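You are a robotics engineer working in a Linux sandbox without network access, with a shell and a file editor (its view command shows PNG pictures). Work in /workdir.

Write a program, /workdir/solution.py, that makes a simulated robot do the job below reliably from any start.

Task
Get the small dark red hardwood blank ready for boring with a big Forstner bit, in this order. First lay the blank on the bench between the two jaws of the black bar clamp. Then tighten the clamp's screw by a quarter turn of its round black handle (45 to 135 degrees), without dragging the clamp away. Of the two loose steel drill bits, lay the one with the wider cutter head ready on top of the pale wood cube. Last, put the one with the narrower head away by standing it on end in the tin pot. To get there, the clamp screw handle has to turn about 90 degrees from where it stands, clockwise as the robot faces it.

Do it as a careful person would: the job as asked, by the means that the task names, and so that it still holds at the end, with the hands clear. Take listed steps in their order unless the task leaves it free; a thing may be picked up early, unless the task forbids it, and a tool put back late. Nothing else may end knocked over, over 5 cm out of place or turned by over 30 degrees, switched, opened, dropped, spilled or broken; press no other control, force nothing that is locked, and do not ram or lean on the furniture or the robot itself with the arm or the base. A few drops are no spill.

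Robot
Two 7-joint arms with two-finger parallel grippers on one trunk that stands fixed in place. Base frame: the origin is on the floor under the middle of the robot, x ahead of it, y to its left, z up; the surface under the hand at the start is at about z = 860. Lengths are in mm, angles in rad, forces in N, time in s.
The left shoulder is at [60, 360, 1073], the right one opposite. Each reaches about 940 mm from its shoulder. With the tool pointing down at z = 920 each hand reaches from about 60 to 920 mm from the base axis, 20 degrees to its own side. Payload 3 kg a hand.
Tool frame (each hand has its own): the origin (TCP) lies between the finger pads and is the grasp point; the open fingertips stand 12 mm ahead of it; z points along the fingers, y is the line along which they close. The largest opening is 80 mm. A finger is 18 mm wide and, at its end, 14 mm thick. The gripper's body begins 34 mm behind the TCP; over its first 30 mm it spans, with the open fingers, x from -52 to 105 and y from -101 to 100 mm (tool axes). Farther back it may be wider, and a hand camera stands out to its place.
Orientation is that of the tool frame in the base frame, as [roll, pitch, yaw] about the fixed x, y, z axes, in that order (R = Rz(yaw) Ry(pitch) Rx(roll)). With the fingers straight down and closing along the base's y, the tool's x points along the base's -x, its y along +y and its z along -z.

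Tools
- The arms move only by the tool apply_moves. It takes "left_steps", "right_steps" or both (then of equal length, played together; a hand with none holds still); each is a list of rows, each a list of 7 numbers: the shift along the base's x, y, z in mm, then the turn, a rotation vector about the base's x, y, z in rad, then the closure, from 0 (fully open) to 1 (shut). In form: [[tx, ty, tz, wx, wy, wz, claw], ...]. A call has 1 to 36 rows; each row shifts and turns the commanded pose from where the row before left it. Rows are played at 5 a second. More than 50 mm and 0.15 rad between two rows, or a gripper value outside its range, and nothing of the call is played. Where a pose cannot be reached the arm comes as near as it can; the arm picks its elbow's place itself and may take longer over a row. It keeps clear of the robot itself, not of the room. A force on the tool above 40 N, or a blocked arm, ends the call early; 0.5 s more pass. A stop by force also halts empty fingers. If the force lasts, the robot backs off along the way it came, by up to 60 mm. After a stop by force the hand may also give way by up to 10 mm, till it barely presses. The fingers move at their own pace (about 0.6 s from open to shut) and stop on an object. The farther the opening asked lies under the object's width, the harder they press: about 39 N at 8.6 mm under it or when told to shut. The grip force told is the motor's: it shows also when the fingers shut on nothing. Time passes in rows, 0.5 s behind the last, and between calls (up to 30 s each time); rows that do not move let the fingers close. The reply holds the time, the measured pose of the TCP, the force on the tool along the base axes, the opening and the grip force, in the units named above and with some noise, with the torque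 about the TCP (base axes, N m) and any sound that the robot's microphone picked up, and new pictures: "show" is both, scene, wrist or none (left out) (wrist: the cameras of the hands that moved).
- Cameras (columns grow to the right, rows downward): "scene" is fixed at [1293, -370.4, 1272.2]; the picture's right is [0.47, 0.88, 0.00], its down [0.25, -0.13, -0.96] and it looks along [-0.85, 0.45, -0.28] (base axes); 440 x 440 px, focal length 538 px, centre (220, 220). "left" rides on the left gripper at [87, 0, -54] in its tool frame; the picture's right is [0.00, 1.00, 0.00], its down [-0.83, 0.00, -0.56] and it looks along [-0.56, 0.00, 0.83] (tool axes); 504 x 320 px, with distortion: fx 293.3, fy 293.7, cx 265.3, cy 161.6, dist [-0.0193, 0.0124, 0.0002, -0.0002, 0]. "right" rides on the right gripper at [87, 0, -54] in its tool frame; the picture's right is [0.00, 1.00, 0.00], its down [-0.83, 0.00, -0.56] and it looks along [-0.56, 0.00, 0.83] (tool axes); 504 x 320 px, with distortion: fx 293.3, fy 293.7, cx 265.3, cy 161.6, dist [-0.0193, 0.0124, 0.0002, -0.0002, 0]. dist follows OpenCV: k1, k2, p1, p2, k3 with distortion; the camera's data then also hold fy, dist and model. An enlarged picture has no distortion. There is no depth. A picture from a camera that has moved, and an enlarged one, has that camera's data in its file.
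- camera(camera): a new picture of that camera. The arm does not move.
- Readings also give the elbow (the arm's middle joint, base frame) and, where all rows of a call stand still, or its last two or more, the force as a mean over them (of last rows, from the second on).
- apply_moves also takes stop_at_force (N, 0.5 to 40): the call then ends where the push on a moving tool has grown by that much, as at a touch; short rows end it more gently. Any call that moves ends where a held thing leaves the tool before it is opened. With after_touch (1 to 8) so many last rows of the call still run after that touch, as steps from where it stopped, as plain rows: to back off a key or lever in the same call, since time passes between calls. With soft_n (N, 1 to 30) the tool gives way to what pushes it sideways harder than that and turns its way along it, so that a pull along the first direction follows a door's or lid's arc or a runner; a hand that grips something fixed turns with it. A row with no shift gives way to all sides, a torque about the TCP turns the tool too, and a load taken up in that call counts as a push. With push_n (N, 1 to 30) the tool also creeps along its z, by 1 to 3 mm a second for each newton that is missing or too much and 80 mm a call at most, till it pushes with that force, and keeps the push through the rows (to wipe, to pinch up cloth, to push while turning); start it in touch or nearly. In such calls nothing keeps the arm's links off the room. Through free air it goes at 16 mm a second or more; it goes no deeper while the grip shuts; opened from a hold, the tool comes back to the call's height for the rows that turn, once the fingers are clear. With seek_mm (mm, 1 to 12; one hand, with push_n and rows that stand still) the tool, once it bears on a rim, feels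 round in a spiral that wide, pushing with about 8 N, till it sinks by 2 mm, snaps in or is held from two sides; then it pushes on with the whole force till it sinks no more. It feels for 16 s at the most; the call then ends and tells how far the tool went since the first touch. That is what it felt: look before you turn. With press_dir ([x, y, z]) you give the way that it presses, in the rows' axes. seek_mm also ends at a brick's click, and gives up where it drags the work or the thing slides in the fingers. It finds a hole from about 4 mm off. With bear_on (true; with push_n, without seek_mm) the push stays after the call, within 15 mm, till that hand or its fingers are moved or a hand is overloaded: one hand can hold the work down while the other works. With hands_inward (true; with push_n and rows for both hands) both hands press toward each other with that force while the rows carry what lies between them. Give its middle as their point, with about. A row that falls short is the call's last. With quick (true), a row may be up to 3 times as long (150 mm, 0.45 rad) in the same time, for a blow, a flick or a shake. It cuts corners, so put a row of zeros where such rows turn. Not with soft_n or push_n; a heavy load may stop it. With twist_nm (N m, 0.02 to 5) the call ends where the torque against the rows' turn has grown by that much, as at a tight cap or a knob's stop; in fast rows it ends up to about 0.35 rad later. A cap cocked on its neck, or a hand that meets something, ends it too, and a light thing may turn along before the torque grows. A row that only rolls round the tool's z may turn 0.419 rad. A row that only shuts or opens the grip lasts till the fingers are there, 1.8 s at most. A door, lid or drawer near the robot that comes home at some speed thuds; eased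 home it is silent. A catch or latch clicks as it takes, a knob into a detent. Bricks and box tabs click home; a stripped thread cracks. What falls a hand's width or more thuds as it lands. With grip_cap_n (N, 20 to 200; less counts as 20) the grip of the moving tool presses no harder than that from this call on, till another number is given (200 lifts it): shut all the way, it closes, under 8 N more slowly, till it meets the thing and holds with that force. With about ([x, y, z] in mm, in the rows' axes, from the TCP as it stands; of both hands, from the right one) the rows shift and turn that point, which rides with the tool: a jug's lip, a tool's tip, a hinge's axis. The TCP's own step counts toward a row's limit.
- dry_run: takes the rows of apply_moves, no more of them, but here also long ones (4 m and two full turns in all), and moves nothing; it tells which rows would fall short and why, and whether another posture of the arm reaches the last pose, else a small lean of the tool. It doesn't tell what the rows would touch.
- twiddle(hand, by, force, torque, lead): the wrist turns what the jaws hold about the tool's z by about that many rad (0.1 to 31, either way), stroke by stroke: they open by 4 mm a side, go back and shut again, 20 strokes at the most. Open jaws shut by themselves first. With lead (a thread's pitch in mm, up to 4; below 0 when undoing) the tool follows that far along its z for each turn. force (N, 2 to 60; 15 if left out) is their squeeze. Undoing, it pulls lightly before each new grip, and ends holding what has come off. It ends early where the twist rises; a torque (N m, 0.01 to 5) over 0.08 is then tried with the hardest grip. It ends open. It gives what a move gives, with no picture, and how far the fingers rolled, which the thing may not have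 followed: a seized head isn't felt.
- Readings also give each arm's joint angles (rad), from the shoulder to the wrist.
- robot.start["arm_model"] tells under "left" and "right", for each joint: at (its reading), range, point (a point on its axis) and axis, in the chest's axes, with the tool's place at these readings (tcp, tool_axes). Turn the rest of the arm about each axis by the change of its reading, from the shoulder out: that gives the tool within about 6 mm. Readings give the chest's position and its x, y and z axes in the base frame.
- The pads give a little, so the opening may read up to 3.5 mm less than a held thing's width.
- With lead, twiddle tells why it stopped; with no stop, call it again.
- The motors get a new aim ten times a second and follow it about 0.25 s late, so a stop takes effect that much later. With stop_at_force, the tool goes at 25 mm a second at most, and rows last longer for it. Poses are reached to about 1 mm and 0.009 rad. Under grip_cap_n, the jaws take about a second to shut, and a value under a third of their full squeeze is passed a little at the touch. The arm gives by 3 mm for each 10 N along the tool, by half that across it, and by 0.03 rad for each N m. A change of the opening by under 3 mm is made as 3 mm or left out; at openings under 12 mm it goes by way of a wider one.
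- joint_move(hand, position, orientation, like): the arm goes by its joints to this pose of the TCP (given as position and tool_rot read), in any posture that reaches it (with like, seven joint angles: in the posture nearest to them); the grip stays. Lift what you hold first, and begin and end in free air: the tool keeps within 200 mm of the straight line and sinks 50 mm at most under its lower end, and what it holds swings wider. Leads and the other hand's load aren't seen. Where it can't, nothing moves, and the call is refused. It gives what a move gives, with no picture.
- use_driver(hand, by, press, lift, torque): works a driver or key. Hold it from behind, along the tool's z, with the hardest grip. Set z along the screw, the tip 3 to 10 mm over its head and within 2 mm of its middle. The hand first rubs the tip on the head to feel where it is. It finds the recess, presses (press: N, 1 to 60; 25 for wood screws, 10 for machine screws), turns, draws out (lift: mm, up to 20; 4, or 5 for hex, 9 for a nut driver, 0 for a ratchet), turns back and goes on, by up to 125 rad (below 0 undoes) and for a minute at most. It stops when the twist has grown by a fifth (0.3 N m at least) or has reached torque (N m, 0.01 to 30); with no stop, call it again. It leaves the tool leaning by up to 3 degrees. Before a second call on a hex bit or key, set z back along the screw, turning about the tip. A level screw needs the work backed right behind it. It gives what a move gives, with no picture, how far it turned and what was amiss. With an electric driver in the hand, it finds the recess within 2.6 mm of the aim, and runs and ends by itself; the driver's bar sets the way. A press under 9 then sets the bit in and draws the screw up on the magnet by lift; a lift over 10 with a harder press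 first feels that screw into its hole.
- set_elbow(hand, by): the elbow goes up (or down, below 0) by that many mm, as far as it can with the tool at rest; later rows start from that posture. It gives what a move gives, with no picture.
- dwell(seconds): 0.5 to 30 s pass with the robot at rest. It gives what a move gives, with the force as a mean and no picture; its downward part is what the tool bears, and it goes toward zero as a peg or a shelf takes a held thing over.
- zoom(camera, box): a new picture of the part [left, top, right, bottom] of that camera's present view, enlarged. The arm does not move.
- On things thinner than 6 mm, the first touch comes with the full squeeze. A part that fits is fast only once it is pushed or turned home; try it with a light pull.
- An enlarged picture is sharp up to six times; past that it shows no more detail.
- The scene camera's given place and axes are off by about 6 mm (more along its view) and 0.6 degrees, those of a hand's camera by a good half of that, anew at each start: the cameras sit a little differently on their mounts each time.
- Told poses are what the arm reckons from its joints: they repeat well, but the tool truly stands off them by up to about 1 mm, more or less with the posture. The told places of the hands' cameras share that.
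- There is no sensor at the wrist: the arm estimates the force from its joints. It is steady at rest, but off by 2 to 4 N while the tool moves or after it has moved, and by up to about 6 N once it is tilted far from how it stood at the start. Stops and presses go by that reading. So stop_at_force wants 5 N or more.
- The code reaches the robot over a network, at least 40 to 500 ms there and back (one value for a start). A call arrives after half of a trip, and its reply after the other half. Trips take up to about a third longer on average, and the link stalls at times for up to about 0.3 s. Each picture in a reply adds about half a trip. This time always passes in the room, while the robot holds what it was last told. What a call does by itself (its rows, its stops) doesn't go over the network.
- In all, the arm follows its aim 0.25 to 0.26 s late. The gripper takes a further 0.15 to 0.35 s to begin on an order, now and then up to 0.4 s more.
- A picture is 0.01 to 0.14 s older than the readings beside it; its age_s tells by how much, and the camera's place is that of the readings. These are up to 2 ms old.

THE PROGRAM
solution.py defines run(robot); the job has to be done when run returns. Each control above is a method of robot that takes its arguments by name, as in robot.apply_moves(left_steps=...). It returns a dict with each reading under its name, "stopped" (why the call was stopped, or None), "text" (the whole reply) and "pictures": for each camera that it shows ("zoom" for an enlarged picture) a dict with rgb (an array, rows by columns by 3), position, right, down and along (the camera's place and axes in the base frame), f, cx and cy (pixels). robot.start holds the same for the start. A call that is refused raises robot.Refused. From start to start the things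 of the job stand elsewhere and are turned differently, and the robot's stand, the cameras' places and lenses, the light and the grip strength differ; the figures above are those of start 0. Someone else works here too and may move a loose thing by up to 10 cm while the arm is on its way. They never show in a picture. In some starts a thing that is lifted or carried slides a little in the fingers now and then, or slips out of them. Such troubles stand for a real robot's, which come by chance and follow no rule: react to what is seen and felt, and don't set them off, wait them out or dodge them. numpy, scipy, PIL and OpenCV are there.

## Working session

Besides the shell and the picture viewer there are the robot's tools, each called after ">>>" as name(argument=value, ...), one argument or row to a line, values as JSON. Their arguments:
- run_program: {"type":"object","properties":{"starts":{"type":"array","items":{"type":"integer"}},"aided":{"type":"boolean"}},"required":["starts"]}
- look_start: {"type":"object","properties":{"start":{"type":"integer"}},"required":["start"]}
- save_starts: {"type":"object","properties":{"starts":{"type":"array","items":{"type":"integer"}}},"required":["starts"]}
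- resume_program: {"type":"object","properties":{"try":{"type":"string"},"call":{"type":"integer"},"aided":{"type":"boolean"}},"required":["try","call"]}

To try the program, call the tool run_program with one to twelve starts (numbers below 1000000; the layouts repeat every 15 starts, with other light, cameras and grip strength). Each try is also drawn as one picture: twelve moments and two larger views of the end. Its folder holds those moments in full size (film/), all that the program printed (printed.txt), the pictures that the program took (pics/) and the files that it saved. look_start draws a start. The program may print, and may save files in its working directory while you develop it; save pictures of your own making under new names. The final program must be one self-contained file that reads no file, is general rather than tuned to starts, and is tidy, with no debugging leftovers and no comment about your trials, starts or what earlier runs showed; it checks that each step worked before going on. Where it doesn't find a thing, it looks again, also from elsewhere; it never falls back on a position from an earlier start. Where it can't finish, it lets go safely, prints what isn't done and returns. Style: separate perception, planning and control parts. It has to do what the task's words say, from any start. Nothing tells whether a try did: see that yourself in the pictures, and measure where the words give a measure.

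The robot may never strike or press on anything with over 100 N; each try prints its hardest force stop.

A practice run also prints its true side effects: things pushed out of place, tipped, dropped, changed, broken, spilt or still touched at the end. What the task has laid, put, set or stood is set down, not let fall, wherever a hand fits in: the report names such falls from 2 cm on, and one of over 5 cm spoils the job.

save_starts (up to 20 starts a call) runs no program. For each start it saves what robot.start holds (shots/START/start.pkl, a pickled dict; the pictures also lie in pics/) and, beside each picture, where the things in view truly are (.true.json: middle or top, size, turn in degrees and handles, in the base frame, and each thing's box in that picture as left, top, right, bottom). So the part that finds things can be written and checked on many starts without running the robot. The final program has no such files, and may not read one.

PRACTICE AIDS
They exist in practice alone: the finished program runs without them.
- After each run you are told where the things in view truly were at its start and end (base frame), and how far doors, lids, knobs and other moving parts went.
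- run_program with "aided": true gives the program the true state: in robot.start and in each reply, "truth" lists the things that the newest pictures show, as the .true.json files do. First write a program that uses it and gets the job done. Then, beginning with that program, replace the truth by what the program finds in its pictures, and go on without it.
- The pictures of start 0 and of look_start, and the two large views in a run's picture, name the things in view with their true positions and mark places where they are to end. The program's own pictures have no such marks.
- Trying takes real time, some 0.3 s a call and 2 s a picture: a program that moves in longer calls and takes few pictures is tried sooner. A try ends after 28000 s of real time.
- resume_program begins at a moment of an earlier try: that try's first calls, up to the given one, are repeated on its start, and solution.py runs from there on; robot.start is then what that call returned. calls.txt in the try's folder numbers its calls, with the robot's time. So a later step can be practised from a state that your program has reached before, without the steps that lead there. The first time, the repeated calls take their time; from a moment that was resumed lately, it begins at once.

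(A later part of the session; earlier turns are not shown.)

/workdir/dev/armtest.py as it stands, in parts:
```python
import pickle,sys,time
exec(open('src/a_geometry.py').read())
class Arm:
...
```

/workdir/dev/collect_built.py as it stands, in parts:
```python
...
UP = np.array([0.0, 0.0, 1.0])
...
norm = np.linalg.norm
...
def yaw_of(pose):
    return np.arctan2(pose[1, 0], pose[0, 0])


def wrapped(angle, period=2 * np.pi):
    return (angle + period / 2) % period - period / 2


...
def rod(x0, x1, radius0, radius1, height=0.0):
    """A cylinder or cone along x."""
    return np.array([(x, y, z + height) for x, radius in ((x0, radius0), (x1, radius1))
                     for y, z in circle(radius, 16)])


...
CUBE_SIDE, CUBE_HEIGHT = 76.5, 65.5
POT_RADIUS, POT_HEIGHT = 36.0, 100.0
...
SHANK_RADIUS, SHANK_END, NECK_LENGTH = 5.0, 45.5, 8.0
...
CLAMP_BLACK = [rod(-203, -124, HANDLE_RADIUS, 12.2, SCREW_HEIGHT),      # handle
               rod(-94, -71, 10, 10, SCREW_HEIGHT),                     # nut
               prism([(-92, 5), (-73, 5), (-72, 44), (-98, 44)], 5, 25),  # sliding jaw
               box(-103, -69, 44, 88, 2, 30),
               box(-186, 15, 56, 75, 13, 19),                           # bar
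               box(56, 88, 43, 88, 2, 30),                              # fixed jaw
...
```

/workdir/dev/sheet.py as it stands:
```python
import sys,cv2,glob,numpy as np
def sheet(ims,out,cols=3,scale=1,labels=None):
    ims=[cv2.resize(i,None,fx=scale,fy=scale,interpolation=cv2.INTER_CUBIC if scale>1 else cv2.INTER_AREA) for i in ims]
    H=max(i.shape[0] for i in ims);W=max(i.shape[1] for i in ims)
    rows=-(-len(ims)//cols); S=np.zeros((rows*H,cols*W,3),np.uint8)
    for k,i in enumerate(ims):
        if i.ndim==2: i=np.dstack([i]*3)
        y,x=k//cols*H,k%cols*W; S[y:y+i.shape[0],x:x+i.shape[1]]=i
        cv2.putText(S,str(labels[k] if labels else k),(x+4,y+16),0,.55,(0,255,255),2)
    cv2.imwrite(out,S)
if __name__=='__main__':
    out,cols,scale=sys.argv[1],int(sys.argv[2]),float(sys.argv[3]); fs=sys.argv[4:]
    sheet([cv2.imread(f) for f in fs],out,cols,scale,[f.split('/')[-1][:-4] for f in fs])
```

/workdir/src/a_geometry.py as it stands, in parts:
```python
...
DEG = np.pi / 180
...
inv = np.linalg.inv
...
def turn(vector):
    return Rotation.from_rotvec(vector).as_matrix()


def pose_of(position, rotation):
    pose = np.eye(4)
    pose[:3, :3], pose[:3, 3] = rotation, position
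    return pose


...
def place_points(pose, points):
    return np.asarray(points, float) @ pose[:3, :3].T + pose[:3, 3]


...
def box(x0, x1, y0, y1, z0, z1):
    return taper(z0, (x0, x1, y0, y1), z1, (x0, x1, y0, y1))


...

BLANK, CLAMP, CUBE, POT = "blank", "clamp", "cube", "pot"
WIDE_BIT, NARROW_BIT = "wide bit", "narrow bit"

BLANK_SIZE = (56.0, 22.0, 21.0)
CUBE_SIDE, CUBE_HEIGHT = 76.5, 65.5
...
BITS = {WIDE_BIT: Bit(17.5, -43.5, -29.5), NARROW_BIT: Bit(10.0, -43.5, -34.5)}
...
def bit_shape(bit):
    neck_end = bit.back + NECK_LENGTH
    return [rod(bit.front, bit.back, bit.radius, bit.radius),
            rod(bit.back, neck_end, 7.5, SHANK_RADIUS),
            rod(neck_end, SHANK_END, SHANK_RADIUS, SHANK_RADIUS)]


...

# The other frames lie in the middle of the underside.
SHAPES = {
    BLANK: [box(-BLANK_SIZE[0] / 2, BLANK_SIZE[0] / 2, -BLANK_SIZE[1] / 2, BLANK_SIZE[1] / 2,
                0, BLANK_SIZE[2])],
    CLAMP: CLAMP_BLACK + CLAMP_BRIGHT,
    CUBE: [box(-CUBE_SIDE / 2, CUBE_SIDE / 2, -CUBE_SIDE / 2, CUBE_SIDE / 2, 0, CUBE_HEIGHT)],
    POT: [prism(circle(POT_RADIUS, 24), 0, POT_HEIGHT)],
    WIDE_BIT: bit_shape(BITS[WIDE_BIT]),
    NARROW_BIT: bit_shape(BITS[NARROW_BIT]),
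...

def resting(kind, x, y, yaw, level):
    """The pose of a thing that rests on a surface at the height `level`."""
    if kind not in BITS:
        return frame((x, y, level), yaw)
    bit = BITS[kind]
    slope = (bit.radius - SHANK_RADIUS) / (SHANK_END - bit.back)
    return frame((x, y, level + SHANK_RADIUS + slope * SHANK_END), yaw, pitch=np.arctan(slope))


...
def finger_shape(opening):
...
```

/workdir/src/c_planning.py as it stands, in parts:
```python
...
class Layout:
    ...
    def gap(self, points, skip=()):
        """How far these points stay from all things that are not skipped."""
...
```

View /workdir/dev/s.png

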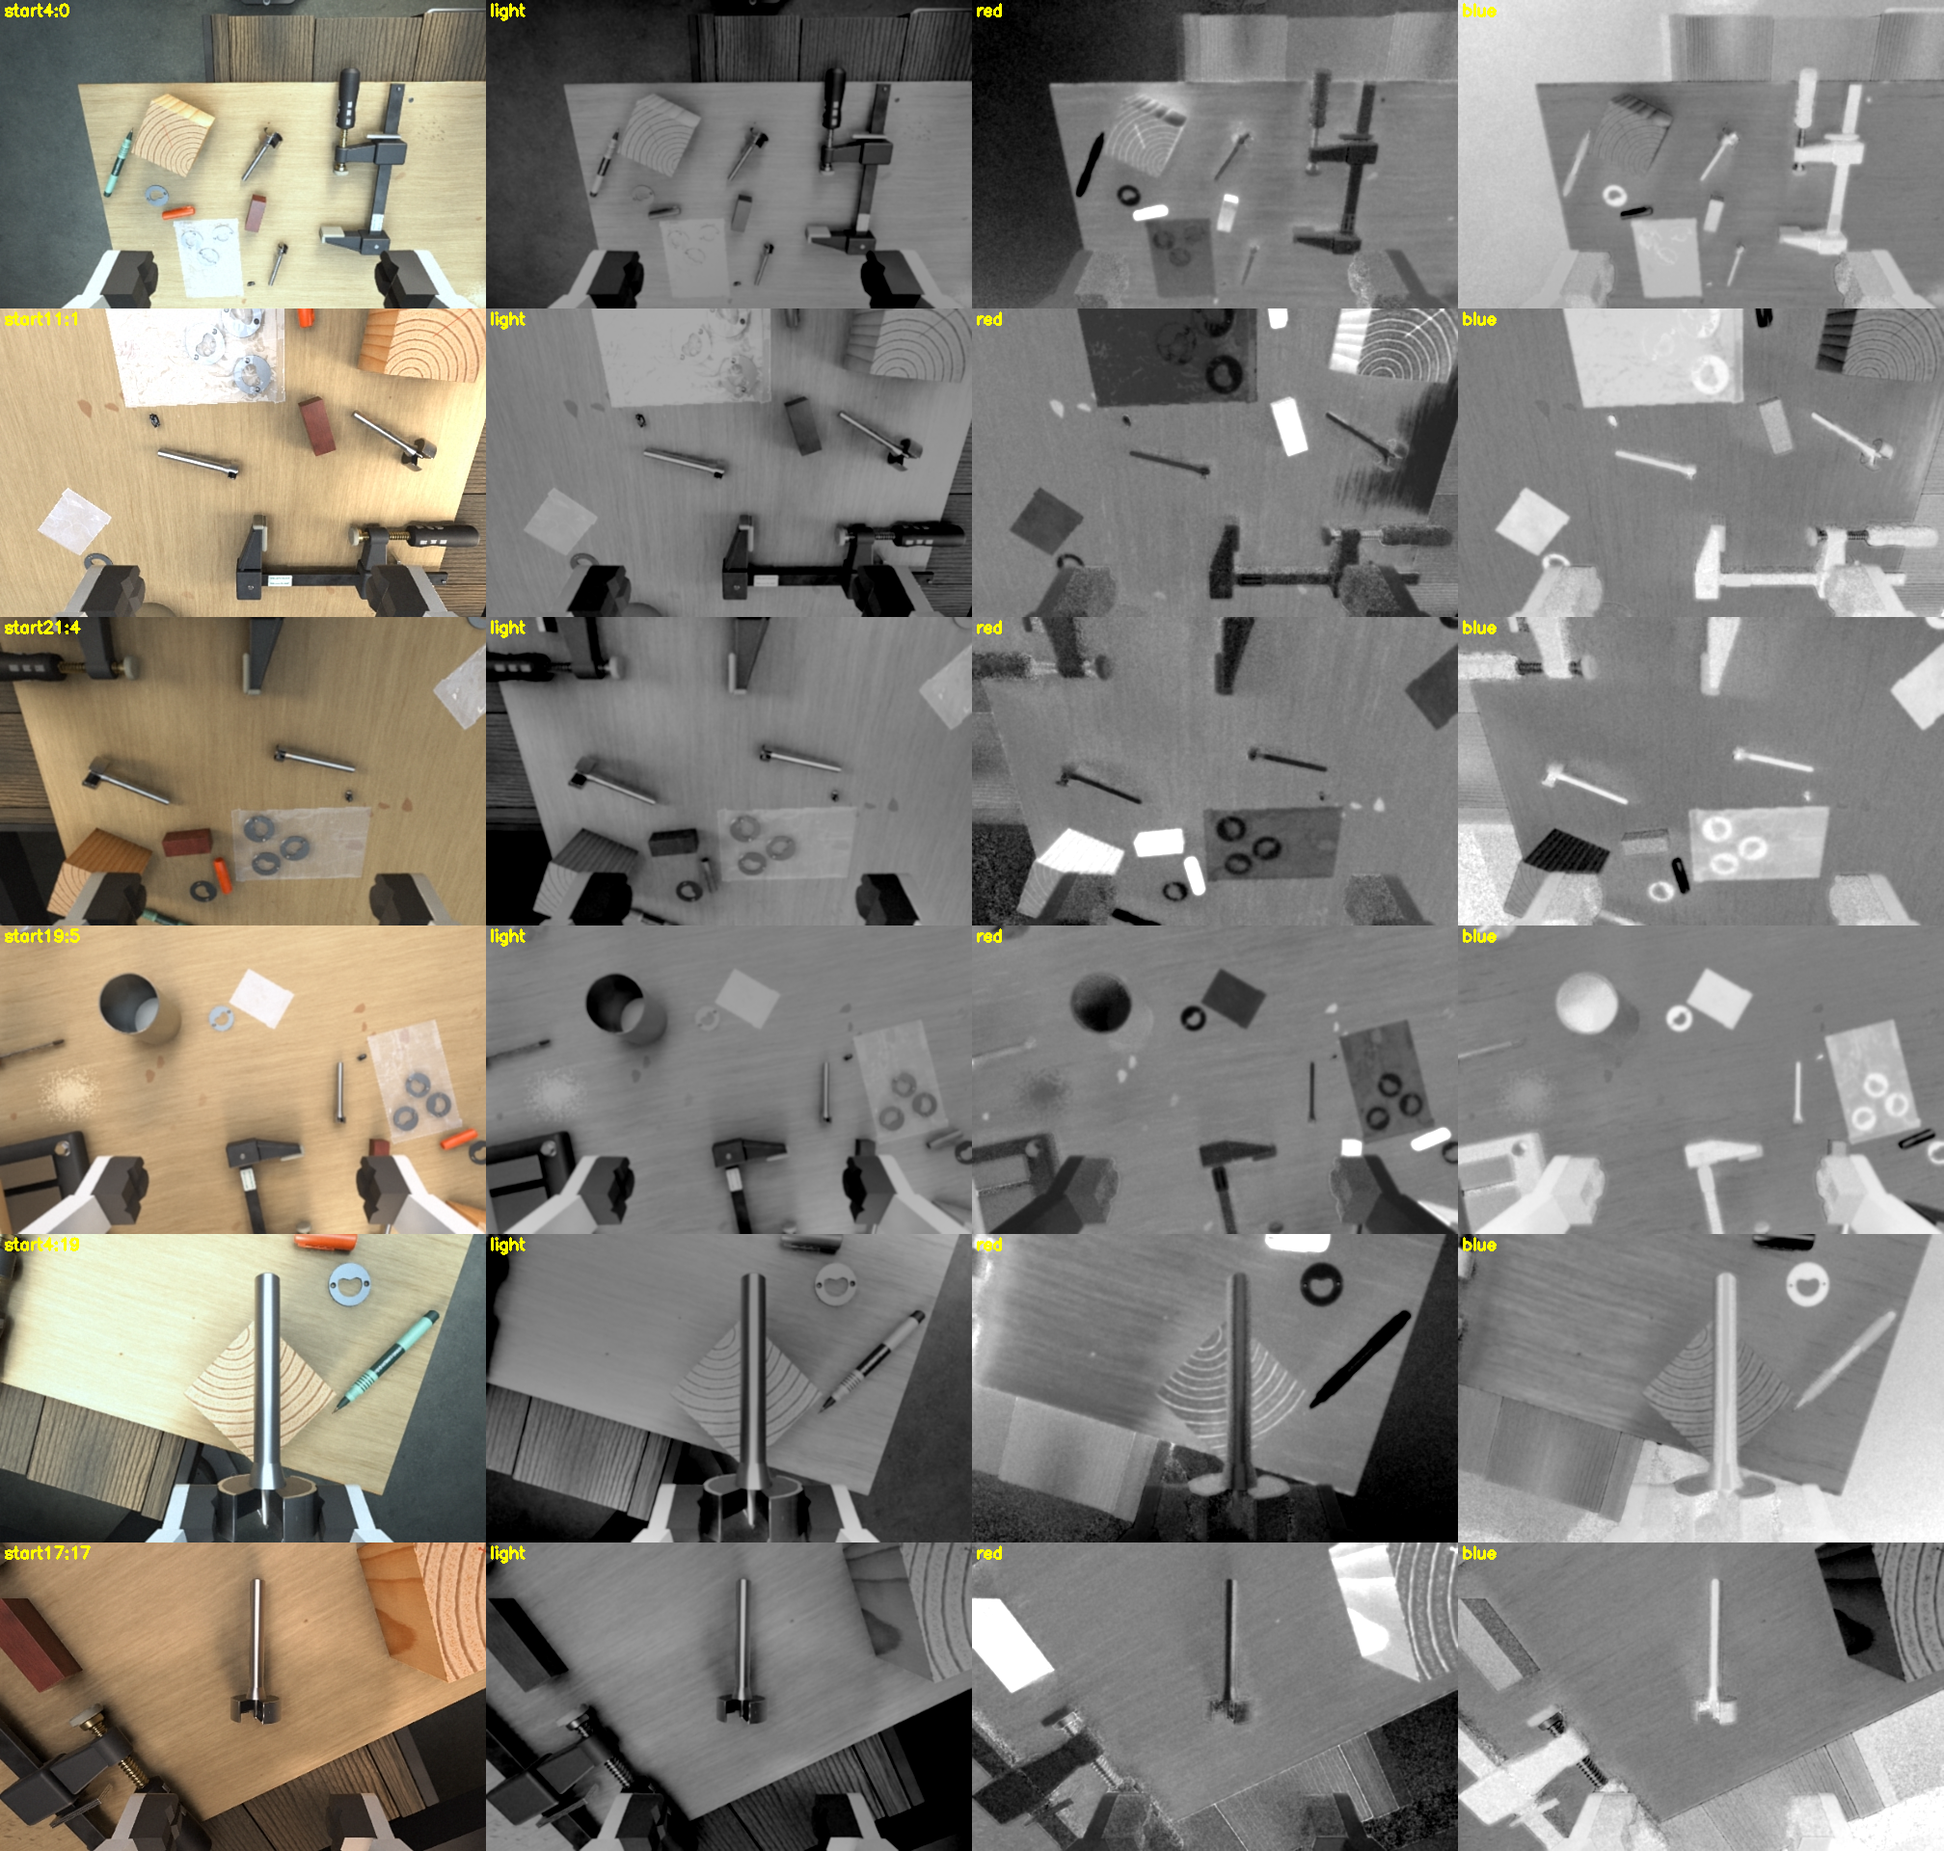

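```bash
cd /workdir; python3 - <<'E'
s=open('src/a_geometry.py').read()
s=s.replace('''BLANK, CLAMP, CUBE, POT = "blank", "clamp", "cube", "pot"
''','''BLANK, CLAMP, CUBE, POT, PRESS = "blank", "clamp", "cube", "pot", "drill press"
''')
s=s.replace('''BLANK_SIZE = (56.0''','''BENCH = 860.0
BLANK_SIZE = (56.0''')
s=s.replace('''# The other frames lie''','''# The drill press's frame lies on the bench under the front of its foot, with x into the machine.
PRESS_PARTS = [box(0, 330, -102, 102, 0, 35),                           # foot
               box(0, 205, -131, 131, 115, 162),                        # table
               box(85, 400, -60, 60, 0, 400),                           # chuck and column
               box(30, 450, -130, 90, 360, 700)]                        # head and feed lever

# The other frames lie''')
s=s.replace('''    WIDE_BIT: bit_shape(BITS[WIDE_BIT]),''','''    PRESS: PRESS_PARTS,
    WIDE_BIT: bit_shape(BITS[WIDE_BIT]),''')
s=s.replace("def resting(kind, x, y, yaw, level):","def resting(kind, x, y, yaw, level=BENCH):")
open('src/a_geometry.py','w').write(s)
E
cat > src/b_perception.py <<'E'
# ======================================================================================
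# Perception
# ======================================================================================

def blur(image, sigma):
    return cv2.GaussianBlur(image, (0, 0), sigma)


def ramp(values, low, high):
    """0 at `low`, 1 at `high` and beyond."""
    return np.clip((values - low) / (high - low), 0, 1)


def weighted_blur(image, weight, sigma, fallback=0.0):
    """The local mean of an image over the pixels that have weight."""
    total = blur(weight, sigma) + 0.02
    if image.ndim == 3:
        weight, total = weight[..., None], total[..., None]
    return (blur(image * weight, sigma) + 0.02 * fallback) / total


def tones_of(rgb):
    """How much lighter, redder and bluer than the bench around it each pixel is.

    These are differences of logarithms, so exposure and colour cast drop out.
    """
    red, green, blue = cv2.split(np.log(blur(rgb.astype(np.float32), 0.6) + 10))
    tones = np.dstack([(red + green + blue) / 3, red - green, blue - green])
    bright = tones[..., 0] >= np.percentile(tones[..., 0], 40)
    warmth = red - blue
    bench = usual = np.median(tones[bright & (warmth >= np.percentile(warmth[bright], 25))], axis=0)
    for _ in range(3):
        likeness = np.exp(-(((tones - bench) / np.float32([0.3, 0.06, 0.08])) ** 2).sum(axis=2))
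        bench = weighted_blur(tones, likeness, 25, usual)
    return tones - bench


def painted(outlines, shape):
    """An image that is 1 inside the convex hulls of these sets of pixels."""
    image = np.zeros(shape, np.uint8)
    for outline in outlines:
        corners = np.round(np.clip(outline, -2e4, 2e4) * 16).astype(np.int32)
        cv2.fillConvexPoly(image, cv2.convexHull(corners), 255, cv2.LINE_8, 4)
    return image.astype(np.float32) / 255


class Patch:
    """A square piece of a level plane, laid out as an image: columns along x, rows along y."""

    def __init__(self, centre, reach, pixel):
        self.centre, self.pixel = np.asarray(centre, float), pixel
        self.half = int(np.ceil(reach / pixel))
        self.shape = (2 * self.half + 1,) * 2

    def points(self, pixels=None):
        if pixels is None:
            pixels = np.dstack(np.indices(self.shape)[::-1])
        offsets = (np.asarray(pixels, float) - self.half) * self.pixel
        return self.centre + offsets @ np.eye(2, 3)

    def pixels(self, points):
        return (points - self.centre)[..., :2] / self.pixel + self.half


class View:
    """A picture of a hand's camera; `hand` holds the solids of the hand and its load."""

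    def __init__(self, picture, mount, hand):
        axes = np.column_stack([picture[name] for name in ("right", "down", "along")])
        self.told = pose_of(picture["position"], axes)
        self.camera = self.told @ mount
        self.focal = np.array([picture["f"], picture.get("fy", picture["f"])])
        self.centre = np.array([picture["cx"], picture["cy"]]) - 0.5
        self.distortion = picture.get("dist", (0, 0))[:2]
        self.tones = tones_of(picture["rgb"])
        covered = painted([self.project(solid) for solid in hand], self.tones.shape[:2])
        self.clear = 1 - cv2.dilate(covered, np.ones((17, 17), np.uint8))

    def project(self, points):
        local = place_points(inv(self.camera), points)
        slope = local[..., :2] / np.maximum(local[..., 2:], 1e-3)
        spread = np.minimum((slope ** 2).sum(axis=-1, keepdims=True), 1.5)
        k1, k2 = self.distortion
        return slope * (1 + k1 * spread + k2 * spread ** 2) * self.focal + self.centre

    def sample(self, points):
        """The tones at an image of points, and whether the picture shows each of them."""
        pixels = np.clip(self.project(points), -99, 9999).astype(np.float32)
        return (cv2.remap(self.tones, pixels, None, cv2.INTER_LINEAR, borderMode=cv2.BORDER_REPLICATE),
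                cv2.remap(self.clear, pixels, None, cv2.INTER_NEAREST))

    def cast(self, points, height):
        """Where the lines of sight through these points meet the level plane at `height`."""
        eye = self.camera[:3, 3]
        rays = points - eye
        return eye + rays * (height - eye[2]) / np.minimum(rays[..., 2:], -1)


# Finding a camera's true mount

WORK_AREA = Patch((720, 120, BENCH), 460, 1.5)


def bench_marks(view):
    """The fine pattern of the bench (grain, stains, flat things) as seen from above."""
    tones, shown = view.sample(WORK_AREA.points())
    flat = cv2.erode(shown * (tones[..., 0] > -0.45), np.ones((5, 5), np.uint8))
    grey = tones[..., 0] - tones[..., 1]
    detail = blur(grey, 0.7) - weighted_blur(grey, flat, 4)
    return np.tanh(detail / 0.04) * flat, flat


def matching_spots(first, second, half=14, reach=11):
    """Pairs of bench points at which two views show the same piece of the pattern."""
    (marks0, flat0), (marks1, flat1) = first, second
    both = cv2.blur(flat0 * flat1, (2 * half + 1,) * 2)
    wide = half + reach
    for row, column in itertools.product(range(wide, len(both) - wide, half), repeat=2):
        if both[row, column] < 0.75:
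            continue
        scores = cv2.matchTemplate(marks1[row - wide:row + wide + 1, column - wide:column + wide + 1],
                                   marks0[row - half:row + half + 1, column - half:column + half + 1],
                                   cv2.TM_CCOEFF_NORMED)
        score, (down, across) = summit(scores)
        if score > 0.5 and max(abs(down - reach), abs(across - reach)) < reach - 1:
            yield WORK_AREA.points([(column, row), (column + across - reach, row + down - reach)])


def summit(scores):
    """The highest score and its index, refined between the samples."""
    index = np.array(np.unravel_index(np.argmax(scores), scores.shape))
    top, refined = scores[tuple(index)], index.astype(float)
    for axis, step in enumerate(np.eye(scores.ndim, dtype=int)):
        if 0 < index[axis] < scores.shape[axis] - 1:
            before, after = scores[tuple(index - step)], scores[tuple(index + step)]
            refined[axis] += (after - before) / (2 * (2 * top - before - after) + 1e-9)
    return float(top), refined


def fitted_mount(views):
    """How a camera truly sits against its told pose, such that its views of the bench agree."""
    marks = [bench_marks(view) for view in views]
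    sightings = []
    for i, j in itertools.combinations(range(len(views)), 2):
        spots = np.array(list(matching_spots(marks[i], marks[j]))).reshape(-1, 2, 3)
        sightings.append([(views[k].told, place_points(inv(views[k].camera), spots[:, side]))
                          for side, k in enumerate((i, j))])

    def mount_of(values):
        return pose_of(3.0 * values[:3], turn(0.35 * DEG * values[3:]))

    def on_bench(camera, rays):
        rays = rays @ camera[:3, :3].T
        return camera[:2, 3] + rays[:, :2] * (BENCH - camera[2, 3]) / rays[:, 2:]

    def misfits(values):
        mount = mount_of(values)
        gaps = [np.subtract(*[on_bench(told @ mount, rays) for told, rays in pair]) for pair in sightings]
        return np.concatenate([0.5 * values, *[gap.ravel() for gap in gaps]])

    values = np.zeros(6)
    for scale in (3.0, 0.7):
        values = least_squares(misfits, values, loss="cauchy", f_scale=scale).x
    fitted_mount.info=(values,np.abs(misfits(values)[6:]))
    return mount_of(values)
E
cat > dev/load.py <<'E'
import pickle,sys,glob,time
sys.path.insert(0,'/workdir/dev')
from sheet import sheet
exec(open('/workdir/src/a_geometry.py').read()+open('/workdir/src/b_perception.py').read())
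NAMES={BLANK:'red hardwood blank',CLAMP:'clamp jaws',CUBE:'marked block top',POT:'tin pot',WIDE_BIT:'35 mm Forstner bit',NARROW_BIT:'20 mm Forstner bit'}
def view_of(s,mount=np.eye(4)):
    sol=list(finger_shape(s['width']))
    if s['held']: sol+=[place_points(s['hold'],x) for x in SHAPES[s['held']]]
    return View(s['pic'],mount,[place_points(s['tool'],x) for x in sol])
def shots(r): return pickle.load(open(r+'/shots.pkl','rb'))['shots']
RUNS=sorted(glob.glob('/workdir/runs/008_*')+glob.glob('/workdir/runs/010_*'))
np.set_printoptions(suppress=True,linewidth=170)
E
cat > dev/cal.py <<'E'
exec(open('dev/load.py').read())
for r in RUNS:
    S=shots(r)
    for h in ('right','left'):
        t=time.time(); V=[view_of(s) for s in S if s['hand']==h and s['tag'].startswith('survey')]
        M=fitted_mount(V); v,e=fitted_mount.info
        print(r[-8:],h[0],(v[:3]*3).round(1),(v[3:]*.35).round(2),len(e)//2,'med %.2f in1 %.2f'%(np.median(e),(e<1).mean()),'%.1fs'%(time.time()-t))
ims=[]
for v in V:
    m,f=bench_marks(v); ims.append((128+120*m).astype(np.uint8))
for s in (S[0],S[8],S[19]):
    v=view_of(s); ims.append((s['pic']['rgb'][:,:,::-1]*(.5+.5*v.clear[...,None])).astype(np.uint8))
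sheet(ims,'dev/s.png',3)
E
python3 dev/cal.py
```

```text
_start11 r [ 0.8 -1.8  3.7] [ 0.4  -0.16  0.17] 520 med 0.28 in1 0.84 3.9s
_start11 l [ 0.6  4.  -5.6] [0.59 0.17 0.03] 494 med 0.27 in1 0.85 3.4s
8_start4 r [-3.9 -3.6  1.4] [-0.38 -0.15  0.26] 502 med 0.46 in1 0.79 3.9s
8_start4 l [-1.8  0.4  3.8] [-0.5   0.47 -0.3 ] 461 med 0.34 in1 0.83 3.2s
8_start7 r [ 2.6 -0.1  9.7] [ 0.26 -0.01  0.15] 483 med 0.38 in1 0.74 3.7s
8_start7 l [-1.8  2.8 -7. ] [-0.04  0.04 -0.1 ] 462 med 0.22 in1 0.84 3.5s
_start16 r [-0.4  2.7 -0.1] [0.2  0.32 0.01] 492 med 0.33 in1 0.79 3.7s
_start16 l [-5.6  3.1 -1.8] [ 0.3  -0.06  0.32] 438 med 0.25 in1 0.88 3.2s
_start17 r [ 2.1  0.3 -1.4] [ 0.48 -0.09 -0.02] 442 med 0.33 in1 0.82 3.3s
_start17 l [-0.3 -3.5  1.5] [-0.16  0.17 -0.11] 446 med 0.31 in1 0.87 3.3s
_start19 r [0.9 1.9 1.2] [-0.02  0.46 -0.07] 512 med 0.38 in1 0.75 3.7s
_start19 l [ 1.4  2.3 -3.8] [-0.38 -0.1   0.04] 415 med 0.28 in1 0.80 3.4s
_start21 r [-0.2 -0.2 -5.3] [ 0.32  0.01 -0.11] 530 med 0.35 in1 0.82 3.5s
_start21 l [-1.8 -4.7  3.7] [-0.36  0.08 -0.27] 530 med 0.34 in1 0.80 3.8s
_start23 r [1.4 0.8 2.8] [ 0.2   0.18 -0.07] 507 med 0.28 in1 0.83 4.0s
_start23 l [-4.2 -1.1 -3.6] [ 0.02 -0.11  0.45] 429 med 0.26 in1 0.84 3.3s
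```

View /workdir/dev/s.png

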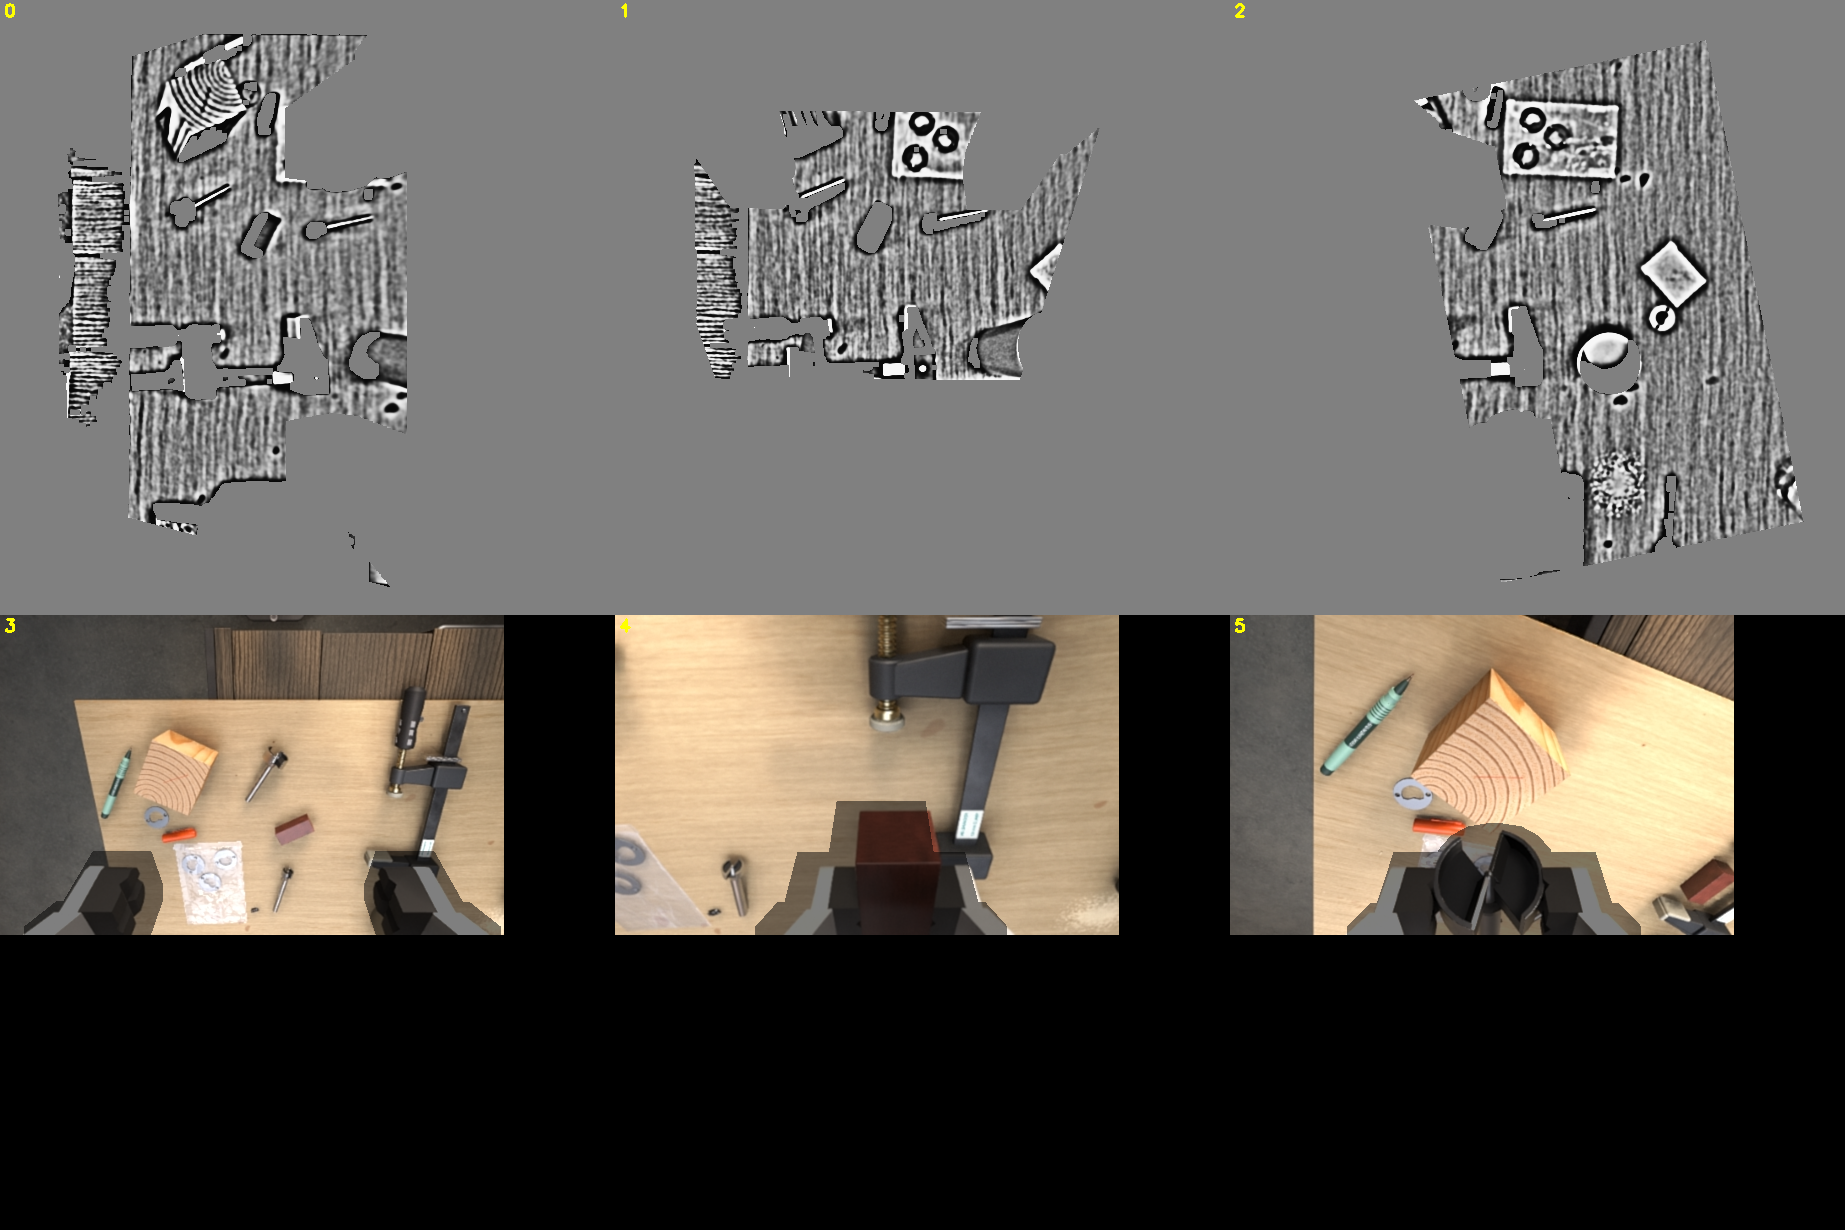

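```bash
cd /workdir; cat >> src/b_perception.py <<'E'


# Finding the things. Each of these cues rates an image of tones from 0 to 1.

def dark(tones, pixel):
    return ramp(-tones[..., 0], 0.2, 0.9)


def grey(tones, pixel):
    return ramp(tones[..., 2], 0.05, 0.3) * ramp(tones[..., 1], -0.4, -0.25)


def black(tones, pixel):
    return ramp(-tones[..., 0], 0.2, 0.6) * ramp(tones[..., 2], 0.03, 0.2)


def dark_red(tones, pixel):
    return ramp(tones[..., 1], 0.08, 0.25) * ramp(tones[..., 2], -0.2, -0.05)


def end_grain(tones, pixel):
    """Pale wood with growth rings: thin lines that are redder and darker than what is between."""
    light, red, blue = cv2.split(tones)
    pale = ramp(light, -0.7, -0.4) * ramp(-blue, -0.18, -0.1) * ramp(blue, -0.25, -0.12) * ramp(red, -0.12, -0.05)
    lines = red - blue / 2 - light / 3
    ridges = np.abs(lines - weighted_blur(lines, pale, 2.0 / pixel)) * pale
    return ramp(blur(np.minimum(ridges, 0.035), 2.0 / pixel), 0.008, 0.02)


def bit_layers(bit):
    head = rod(bit.front, bit.back, bit.radius, bit.radius)
    shank = rod(bit.back, SHANK_END, 3.5, 3.5)
    return [(grey, [shank, head], 0.4), (dark, [head], 0.3), (grey, [shank], 0.3)]


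# A thing is sought in a level plane at `height`, as layers of (cue, solids, weight). It looks
# the same after a turn by `period`, and `least` is the score from which it counts as found.
Looks = namedtuple("Looks", "height period pixel least layers")
LOOKS = {
    BLANK: Looks(12, np.pi, 2.0, 0.5, [(dark_red, SHAPES[BLANK], 1)]),
    CLAMP: Looks(16, 2 * np.pi, 3.0, 0.4, [(black, CLAMP_BLACK, 1)]),
    CUBE: Looks(CUBE_HEIGHT, np.pi / 2, 1.25, 0.4, [(end_grain, [SHAPES[CUBE][0][4:]], 1)]),
    POT: Looks(POT_HEIGHT, 0, 2.0, 0.5, [(grey, [SHAPES[POT][0][24:]], 0.6), (black, [SHAPES[POT][0][24:]], 0.4)]),
    PRESS: Looks(20, 2 * np.pi, 5.0, 0.4, [(black, [box(0, 110, -102, 102, 0, 30)], 1)]),
    WIDE_BIT: Looks(12, 2 * np.pi, 1.5, 0.4, bit_layers(BITS[WIDE_BIT])),
    NARROW_BIT: Looks(8, 2 * np.pi, 1.5, 0.4, bit_layers(BITS[NARROW_BIT])),
}


def fused_cues(views, patch, cues):
    """Each cue's mean over the views on this patch, smoothly filled in where none shows it."""
    points = patch.points()
    samples = [view.sample(points) for view in views]
    count = sum(shown for _, shown in samples)
    seen = np.minimum(count, 1)
    maps = {}
    for cue in cues:
        mean = sum(cue(tones, patch.pixel) * shown for tones, shown in samples) / np.maximum(count, 1)
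        maps[cue] = np.where(seen > 0, mean, weighted_blur(mean, seen, 5 / patch.pixel))
    return maps, seen


def silhouette(solids, pose, patch, view=None):
    """The solids as a view shows them on the patch, or else as seen from straight above."""
    outlines = [place_points(pose, solid) for solid in solids]
    if view is not None:
        outlines = [view.cast(outline, patch.centre[2]) for outline in outlines]
    finer = 3
    image = painted([patch.pixels(outline) * finer + 1 for outline in outlines], np.multiply(patch.shape, finer))
    return cv2.resize(image, patch.shape, interpolation=cv2.INTER_AREA)


def radius_of(kind):
    return max(norm(solid[:, :2], axis=1).max() for _, solids, _ in LOOKS[kind].layers for solid in solids)


def match(views, kind, centre, reach, yaws, pixel, perspective):
    """Scores of the thing resting within `reach` of `centre`, by yaw, row and column.

    A score is the contrast of the cues across the thing's outline: 1 at best, 0 on plain bench.
    """
    looks, radius = LOOKS[kind], radius_of(kind)
    band = max(radius / 12, 5) if not perspective else 4
    stencil = Patch(centre + UP * looks.height, radius + 4 * band + 10 * perspective, pixel)
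    places = Patch(centre, reach, pixel)
    area = Patch(stencil.centre, (stencil.half + places.half - 0.01) * pixel, pixel)
    maps, _ = fused_cues(views, area, {cue for cue, _, _ in looks.layers})
    scores = np.zeros((len(yaws), *places.shape), np.float32)
    for score, yaw in zip(scores, yaws):
        pose = resting(kind, *centre[:2], yaw, centre[2])
        for cue, solids, weight in looks.layers:
            shape = np.mean([silhouette(solids, pose, stencil, view) for view in (views if perspective else [None])],
                            axis=0)
            edges = shape - blur(shape, band / pixel)
            score += cv2.matchTemplate(maps[cue], edges, cv2.TM_CCORR) * (weight / (edges * shape).sum())
    return scores, places


def refined(views, kind, pose, level=BENCH, reach=9.0):
    """The score and the pose of the best fit close to `pose`."""
    pixel = LOOKS[kind].pixel / 2
    step = 2.5 * pixel / radius_of(kind)
    turns = np.arange(-4, 5) * step if LOOKS[kind].period else np.zeros(1)
    scores, places = match(views, kind, np.array([*pose[:2, 3], level]), reach, yaw_of(pose) + turns, pixel, True)
    score, (index, row, column) = summit(scores)
    x, y, _ = places.points((column, row))
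    return score, resting(kind, x, y, yaw_of(pose) + turns[0] + index * step, level)


def candidates(views, kind, centre, reach, count=3):
    """The few best (score, pose) pairs for a thing that rests within `reach` of `centre`."""
    looks = LOOKS[kind]
    steps = max(1, int(looks.period * radius_of(kind) / (3 * max(looks.pixel, 1.5))))
    yaws = np.arange(steps) * looks.period / steps
    scores, places = match(views, kind, centre, reach, yaws, looks.pixel, False)
    best, spots = scores.max(axis=0), places.points()
    for _ in range(count):
        row, column = np.unravel_index(np.argmax(best), best.shape)
        x, y, level = spots[row, column]
        yield best[row, column], resting(kind, x, y, yaws[np.argmax(scores[:, row, column])], level)
        best[norm(spots - spots[row, column], axis=2) < 30] = 0
E
cat >> dev/load.py <<'E'
import os
def mounts(r,S):
    f=r+'/mounts.pkl'
    if not os.path.exists(f): pickle.dump({h:fitted_mount([view_of(s) for s in S if s['hand']==h and s['tag'].startswith('survey')]) for h in ('left','right')},open(f,'wb'))
    return pickle.load(open(f,'rb'))
def err(kind,P,T):
    d=place_points(inv(T),P[:3,3])[:2]; per=LOOKS[kind].period
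    return np.r_[d, wrapped(yaw_of(P)-yaw_of(T),per)/DEG if per else 0]
E
cat > dev/t1.py <<'E'
exec(open('dev/load.py').read())
kinds=[k for k in NAMES if any(k.startswith(a) for a in sys.argv[1:])] if sys.argv[1:] else list(NAMES)
data=[]
for r in RUNS:
    S=shots(r); M=mounts(r,S); sv=[s for s in S if s['tag'].startswith('survey')]
    data.append((r,[view_of(s,M[s['hand']]) for s in sv],sv[-1]['things']))
for k in kinds:
    print(k)
    for r,V,T in data:
        t=time.time(); C=list(candidates(V,k,WORK_AREA.centre,420)); t=time.time()-t
        out=[]
        for sc,P in C:
            f,Q=refined(V,k,P); e=err(k,Q,T[k])
            out.append('%.2f/%.2f '%(sc,f)+(str(e.round(1)) if norm(e[:2])<15 else 'X'+str(Q[:2,3].round().astype(int))))
        print('  ',r[-7:],' | '.join(out),'%.1fs'%t)
E
python3 dev/t1.py
```

```text
blank
   start11 0.54/0.74 [-0.5  0.7  0.6] | 0.21/0.37 X[593 -73] | 0.21/0.35 X[579 -31] 0.6s
   _start4 0.54/0.68 [-1.9  0.4  1.1] | 0.21/0.33 X[673 -51] | 0.20/0.31 X[631 -41] 0.5s
   _start7 0.52/0.65 [ 0.3 -0.3 -0.7] | 0.19/0.31 X[642 -23] | 0.18/0.33 X[628  17] 0.6s
   start16 0.51/0.75 [ 1.3 -1.4  0.9] | 0.20/0.39 X[638 -67] | 0.19/0.33 X[646 -25] 0.5s
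   start17 0.51/0.66 [-0.7  1.2 -0.4] | 0.20/0.33 X[637  33] | 0.20/0.33 X[632  -9] 0.5s
   start19 0.55/0.66 [-1.2  0.   1.4] | 0.23/0.32 X[633 -42] | 0.20/0.30 X[675 -51] 0.7s
   start21 0.46/0.65 [-0.5 -0.5  0.6] | 0.17/0.22 X[587 -30] | 0.16/0.25 X[549 -35] 0.5s
   start23 0.60/0.70 [-1.  -0.3 -2.1] | 0.22/0.36 X[650 -11] | 0.22/0.34 X[634  27] 0.6s
clamp
   start11 0.71/0.61 [ 0.4 -0.2 -0.1] | 0.33/0.25 X[582  63] | 0.32/0.26 X[590 105] 2.2s
   _start4 0.69/0.56 [-0.7  0.4 -0.1] | 0.35/0.25 X[631  63] | 0.33/0.27 X[638 105] 2.0s
   _start7 0.68/0.57 [ 0.1 -0.8 -0.1] | 0.33/0.25 X[633 114] | 0.30/0.24 X[641 156] 2.0s
   start16 0.69/0.58 [-0.7 -1.4 -0.3] | 0.33/0.27 X[639 153] | 0.31/0.25 X[631 111] 2.4s
   start17 0.72/0.59 [-0.9 -0.2  0.4] | 0.34/0.27 X[639 204] | 0.33/0.25 X[630 162] 2.4s
   start19 0.70/0.56 [-0.7 -0.6  0.2] | 0.32/0.23 X[631  63] | 0.31/0.25 X[639 105] 1.9s
   start21 0.72/0.60 [-0.9  0.1  0.2] | 0.34/0.28 X[590 204] | 0.32/0.29 X[414 315] 2.2s
   start23 0.75/0.61 [0.3 0.4 0.1] | 0.34/0.26 X[641 171] | 0.33/0.26 X[632 129] 2.1s
cube
   start11 0.49/0.42 [-0.6  0.  -0.5] | 0.24/0.20 X[ 554 -144] | 0.22/0.19 X[369 150] 2.9s
   _start4 0.43/0.37 [-1.3 -1.  -0.5] | 0.31/0.27 X[409 151] | 0.28/0.25 X[410 244] 2.3s
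   _start7 0.43/0.35 [-5.6  1.8 -2.7] | 0.28/0.22 X[518 -99] | 0.27/0.24 X[410 215] 2.5s
   start16 0.47/0.42 [ 1.5 -0.1 -0.7] | 0.34/0.29 X[410 214] | 0.31/0.27 X[409  54] 2.7s
   start17 0.52/0.44 [-0.2  1.2  2.6] | 0.31/0.29 X[409 207] | 0.30/0.27 X[408 330] 3.0s
   start19 0.50/0.45 [-1.8 -2.6 -0.8] | 0.31/0.27 X[410 148] | 0.28/0.24 X[410 188] 2.6s
   start21 0.46/0.41 [ 0.1 -0.1  0.2] | 0.22/0.22 X[367 325] | 0.21/0.19 X[497 -72] 2.7s
   start23 0.38/0.33 [ 1.3 -1.3 -0.5] | 0.28/0.23 X[409 186] | 0.27/0.24 X[410 148] 2.7s
pot
   start11 0.54/0.48 [-0.2  1.2  0. ] | 0.25/0.20 X[739 390] | 0.20/0.16 X[549 357] 0.6s
   _start4 0.42/0.38 [-0.1 -0.   0. ] | 0.22/0.18 X[758 355] | 0.19/0.16 X[584 355] 0.5s
   _start7 0.40/0.35 [-0.5 -0.2  0. ] | 0.26/0.21 X[758 405] | 0.23/0.18 X[586 384] 0.5s
   start16 0.51/0.44 [0.8 2.5 0. ] | 0.22/0.18 X[643 389] | 0.21/0.18 X[758 395] 0.5s
   start17 0.41/0.36 [-0.6 -1.3  0. ] | 0.17/0.15 X[522 204] | 0.17/0.14 X[ 381 -275] 0.5s
   start19 0.43/0.37 [-0.1 -0.4  0. ] | 0.27/0.22 X[759 358] | 0.18/0.15 X[585 356] 0.5s
   start21 0.35/0.30 [-0.8 -1.1  0. ] | 0.19/0.16 X[482 203] | 0.18/0.14 X[378 -46] 0.5s
   start23 0.46/0.40 [ 1.  -0.2  0. ] | 0.26/0.22 X[760 390] | 0.22/0.18 X[585 356] 0.5s
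wide bit
   start11 0.37/0.46 [-0.4  0.8 -0.4] | 0.25/0.30 X[714 -10] | 0.22/0.29 X[417  78] 5.8s
   _start4 0.31/0.40 [-0.5 -0.  -0.2] | 0.22/0.23 X[781 426] | 0.21/0.23 X[499 153] 5.9s
   _start7 0.32/0.42 [ 1.5  0.6 -0.5] | 0.24/0.31 X[761  40] | 0.23/0.28 X[468 128] 6.8s
   start16 0.34/0.45 [ 0.  -1.1 -0.3] | 0.24/0.30 X[761  38] | 0.23/0.23 X[782 474] 5.5s
   start17 0.34/0.44 [-0.  -0.2 -0.9] | 0.26/0.33 X[762  88] | 0.22/0.26 X[498 247] 5.1s
   start19 0.35/0.44 [-0.6 -0.6 -0.8] | 0.25/0.32 X[759 -10] | 0.23/0.26 X[746 416] 5.3s
   start21 0.40/0.50 [-0.8  0.1 -0.7] | 0.30/0.38 X[712  90] | 0.24/0.27 X[448 248] 5.1s
   start23 0.31/0.41 [ 0.5  0.2 -0.6] | 0.24/0.25 X[783 427] | 0.23/0.26 X[505 228] 5.0s
narrow bit
   start11 0.41/0.44 [-0.4  0.7 -1.1] | 0.37/0.40 X[508 -41] | 0.26/0.28 X[1043  -56] 5.2s
   _start4 0.33/0.38 [-1.9  0.7 -1.1] | 0.26/0.29 X[558 -41] | 0.25/0.31 X[781 426] 5.0s
   _start7 0.35/0.40 [-0.6  0.6 -1.2] | 0.26/0.26 X[560  10] | 0.22/0.25 X[603 204] 5.5s
   start16 0.36/0.41 [-1.1 -0.9 -1.3] | 0.29/0.29 X[558   9] | 0.24/0.30 X[782 474] 5.0s
   start17 0.36/0.41 [-0.9  0.4 -1.2] | 0.26/0.26 X[559  59] | 0.25/0.23 X[498 256] 5.1s
   start19 0.38/0.42 [-2.   0.2 -1.2] | 0.31/0.32 X[557 -41] | 0.26/0.31 X[782 427] 5.3s
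   start21 0.42/0.48 [-1.   1.5 -1.1] | 0.33/0.35 X[509  59] | 0.26/0.27 X[496 217] 5.2s
   start23 0.35/0.39 [-0.5  0.6 -1.2] | 0.28/0.30 X[557 -41] | 0.26/0.33 X[783 427] 5.3s
```

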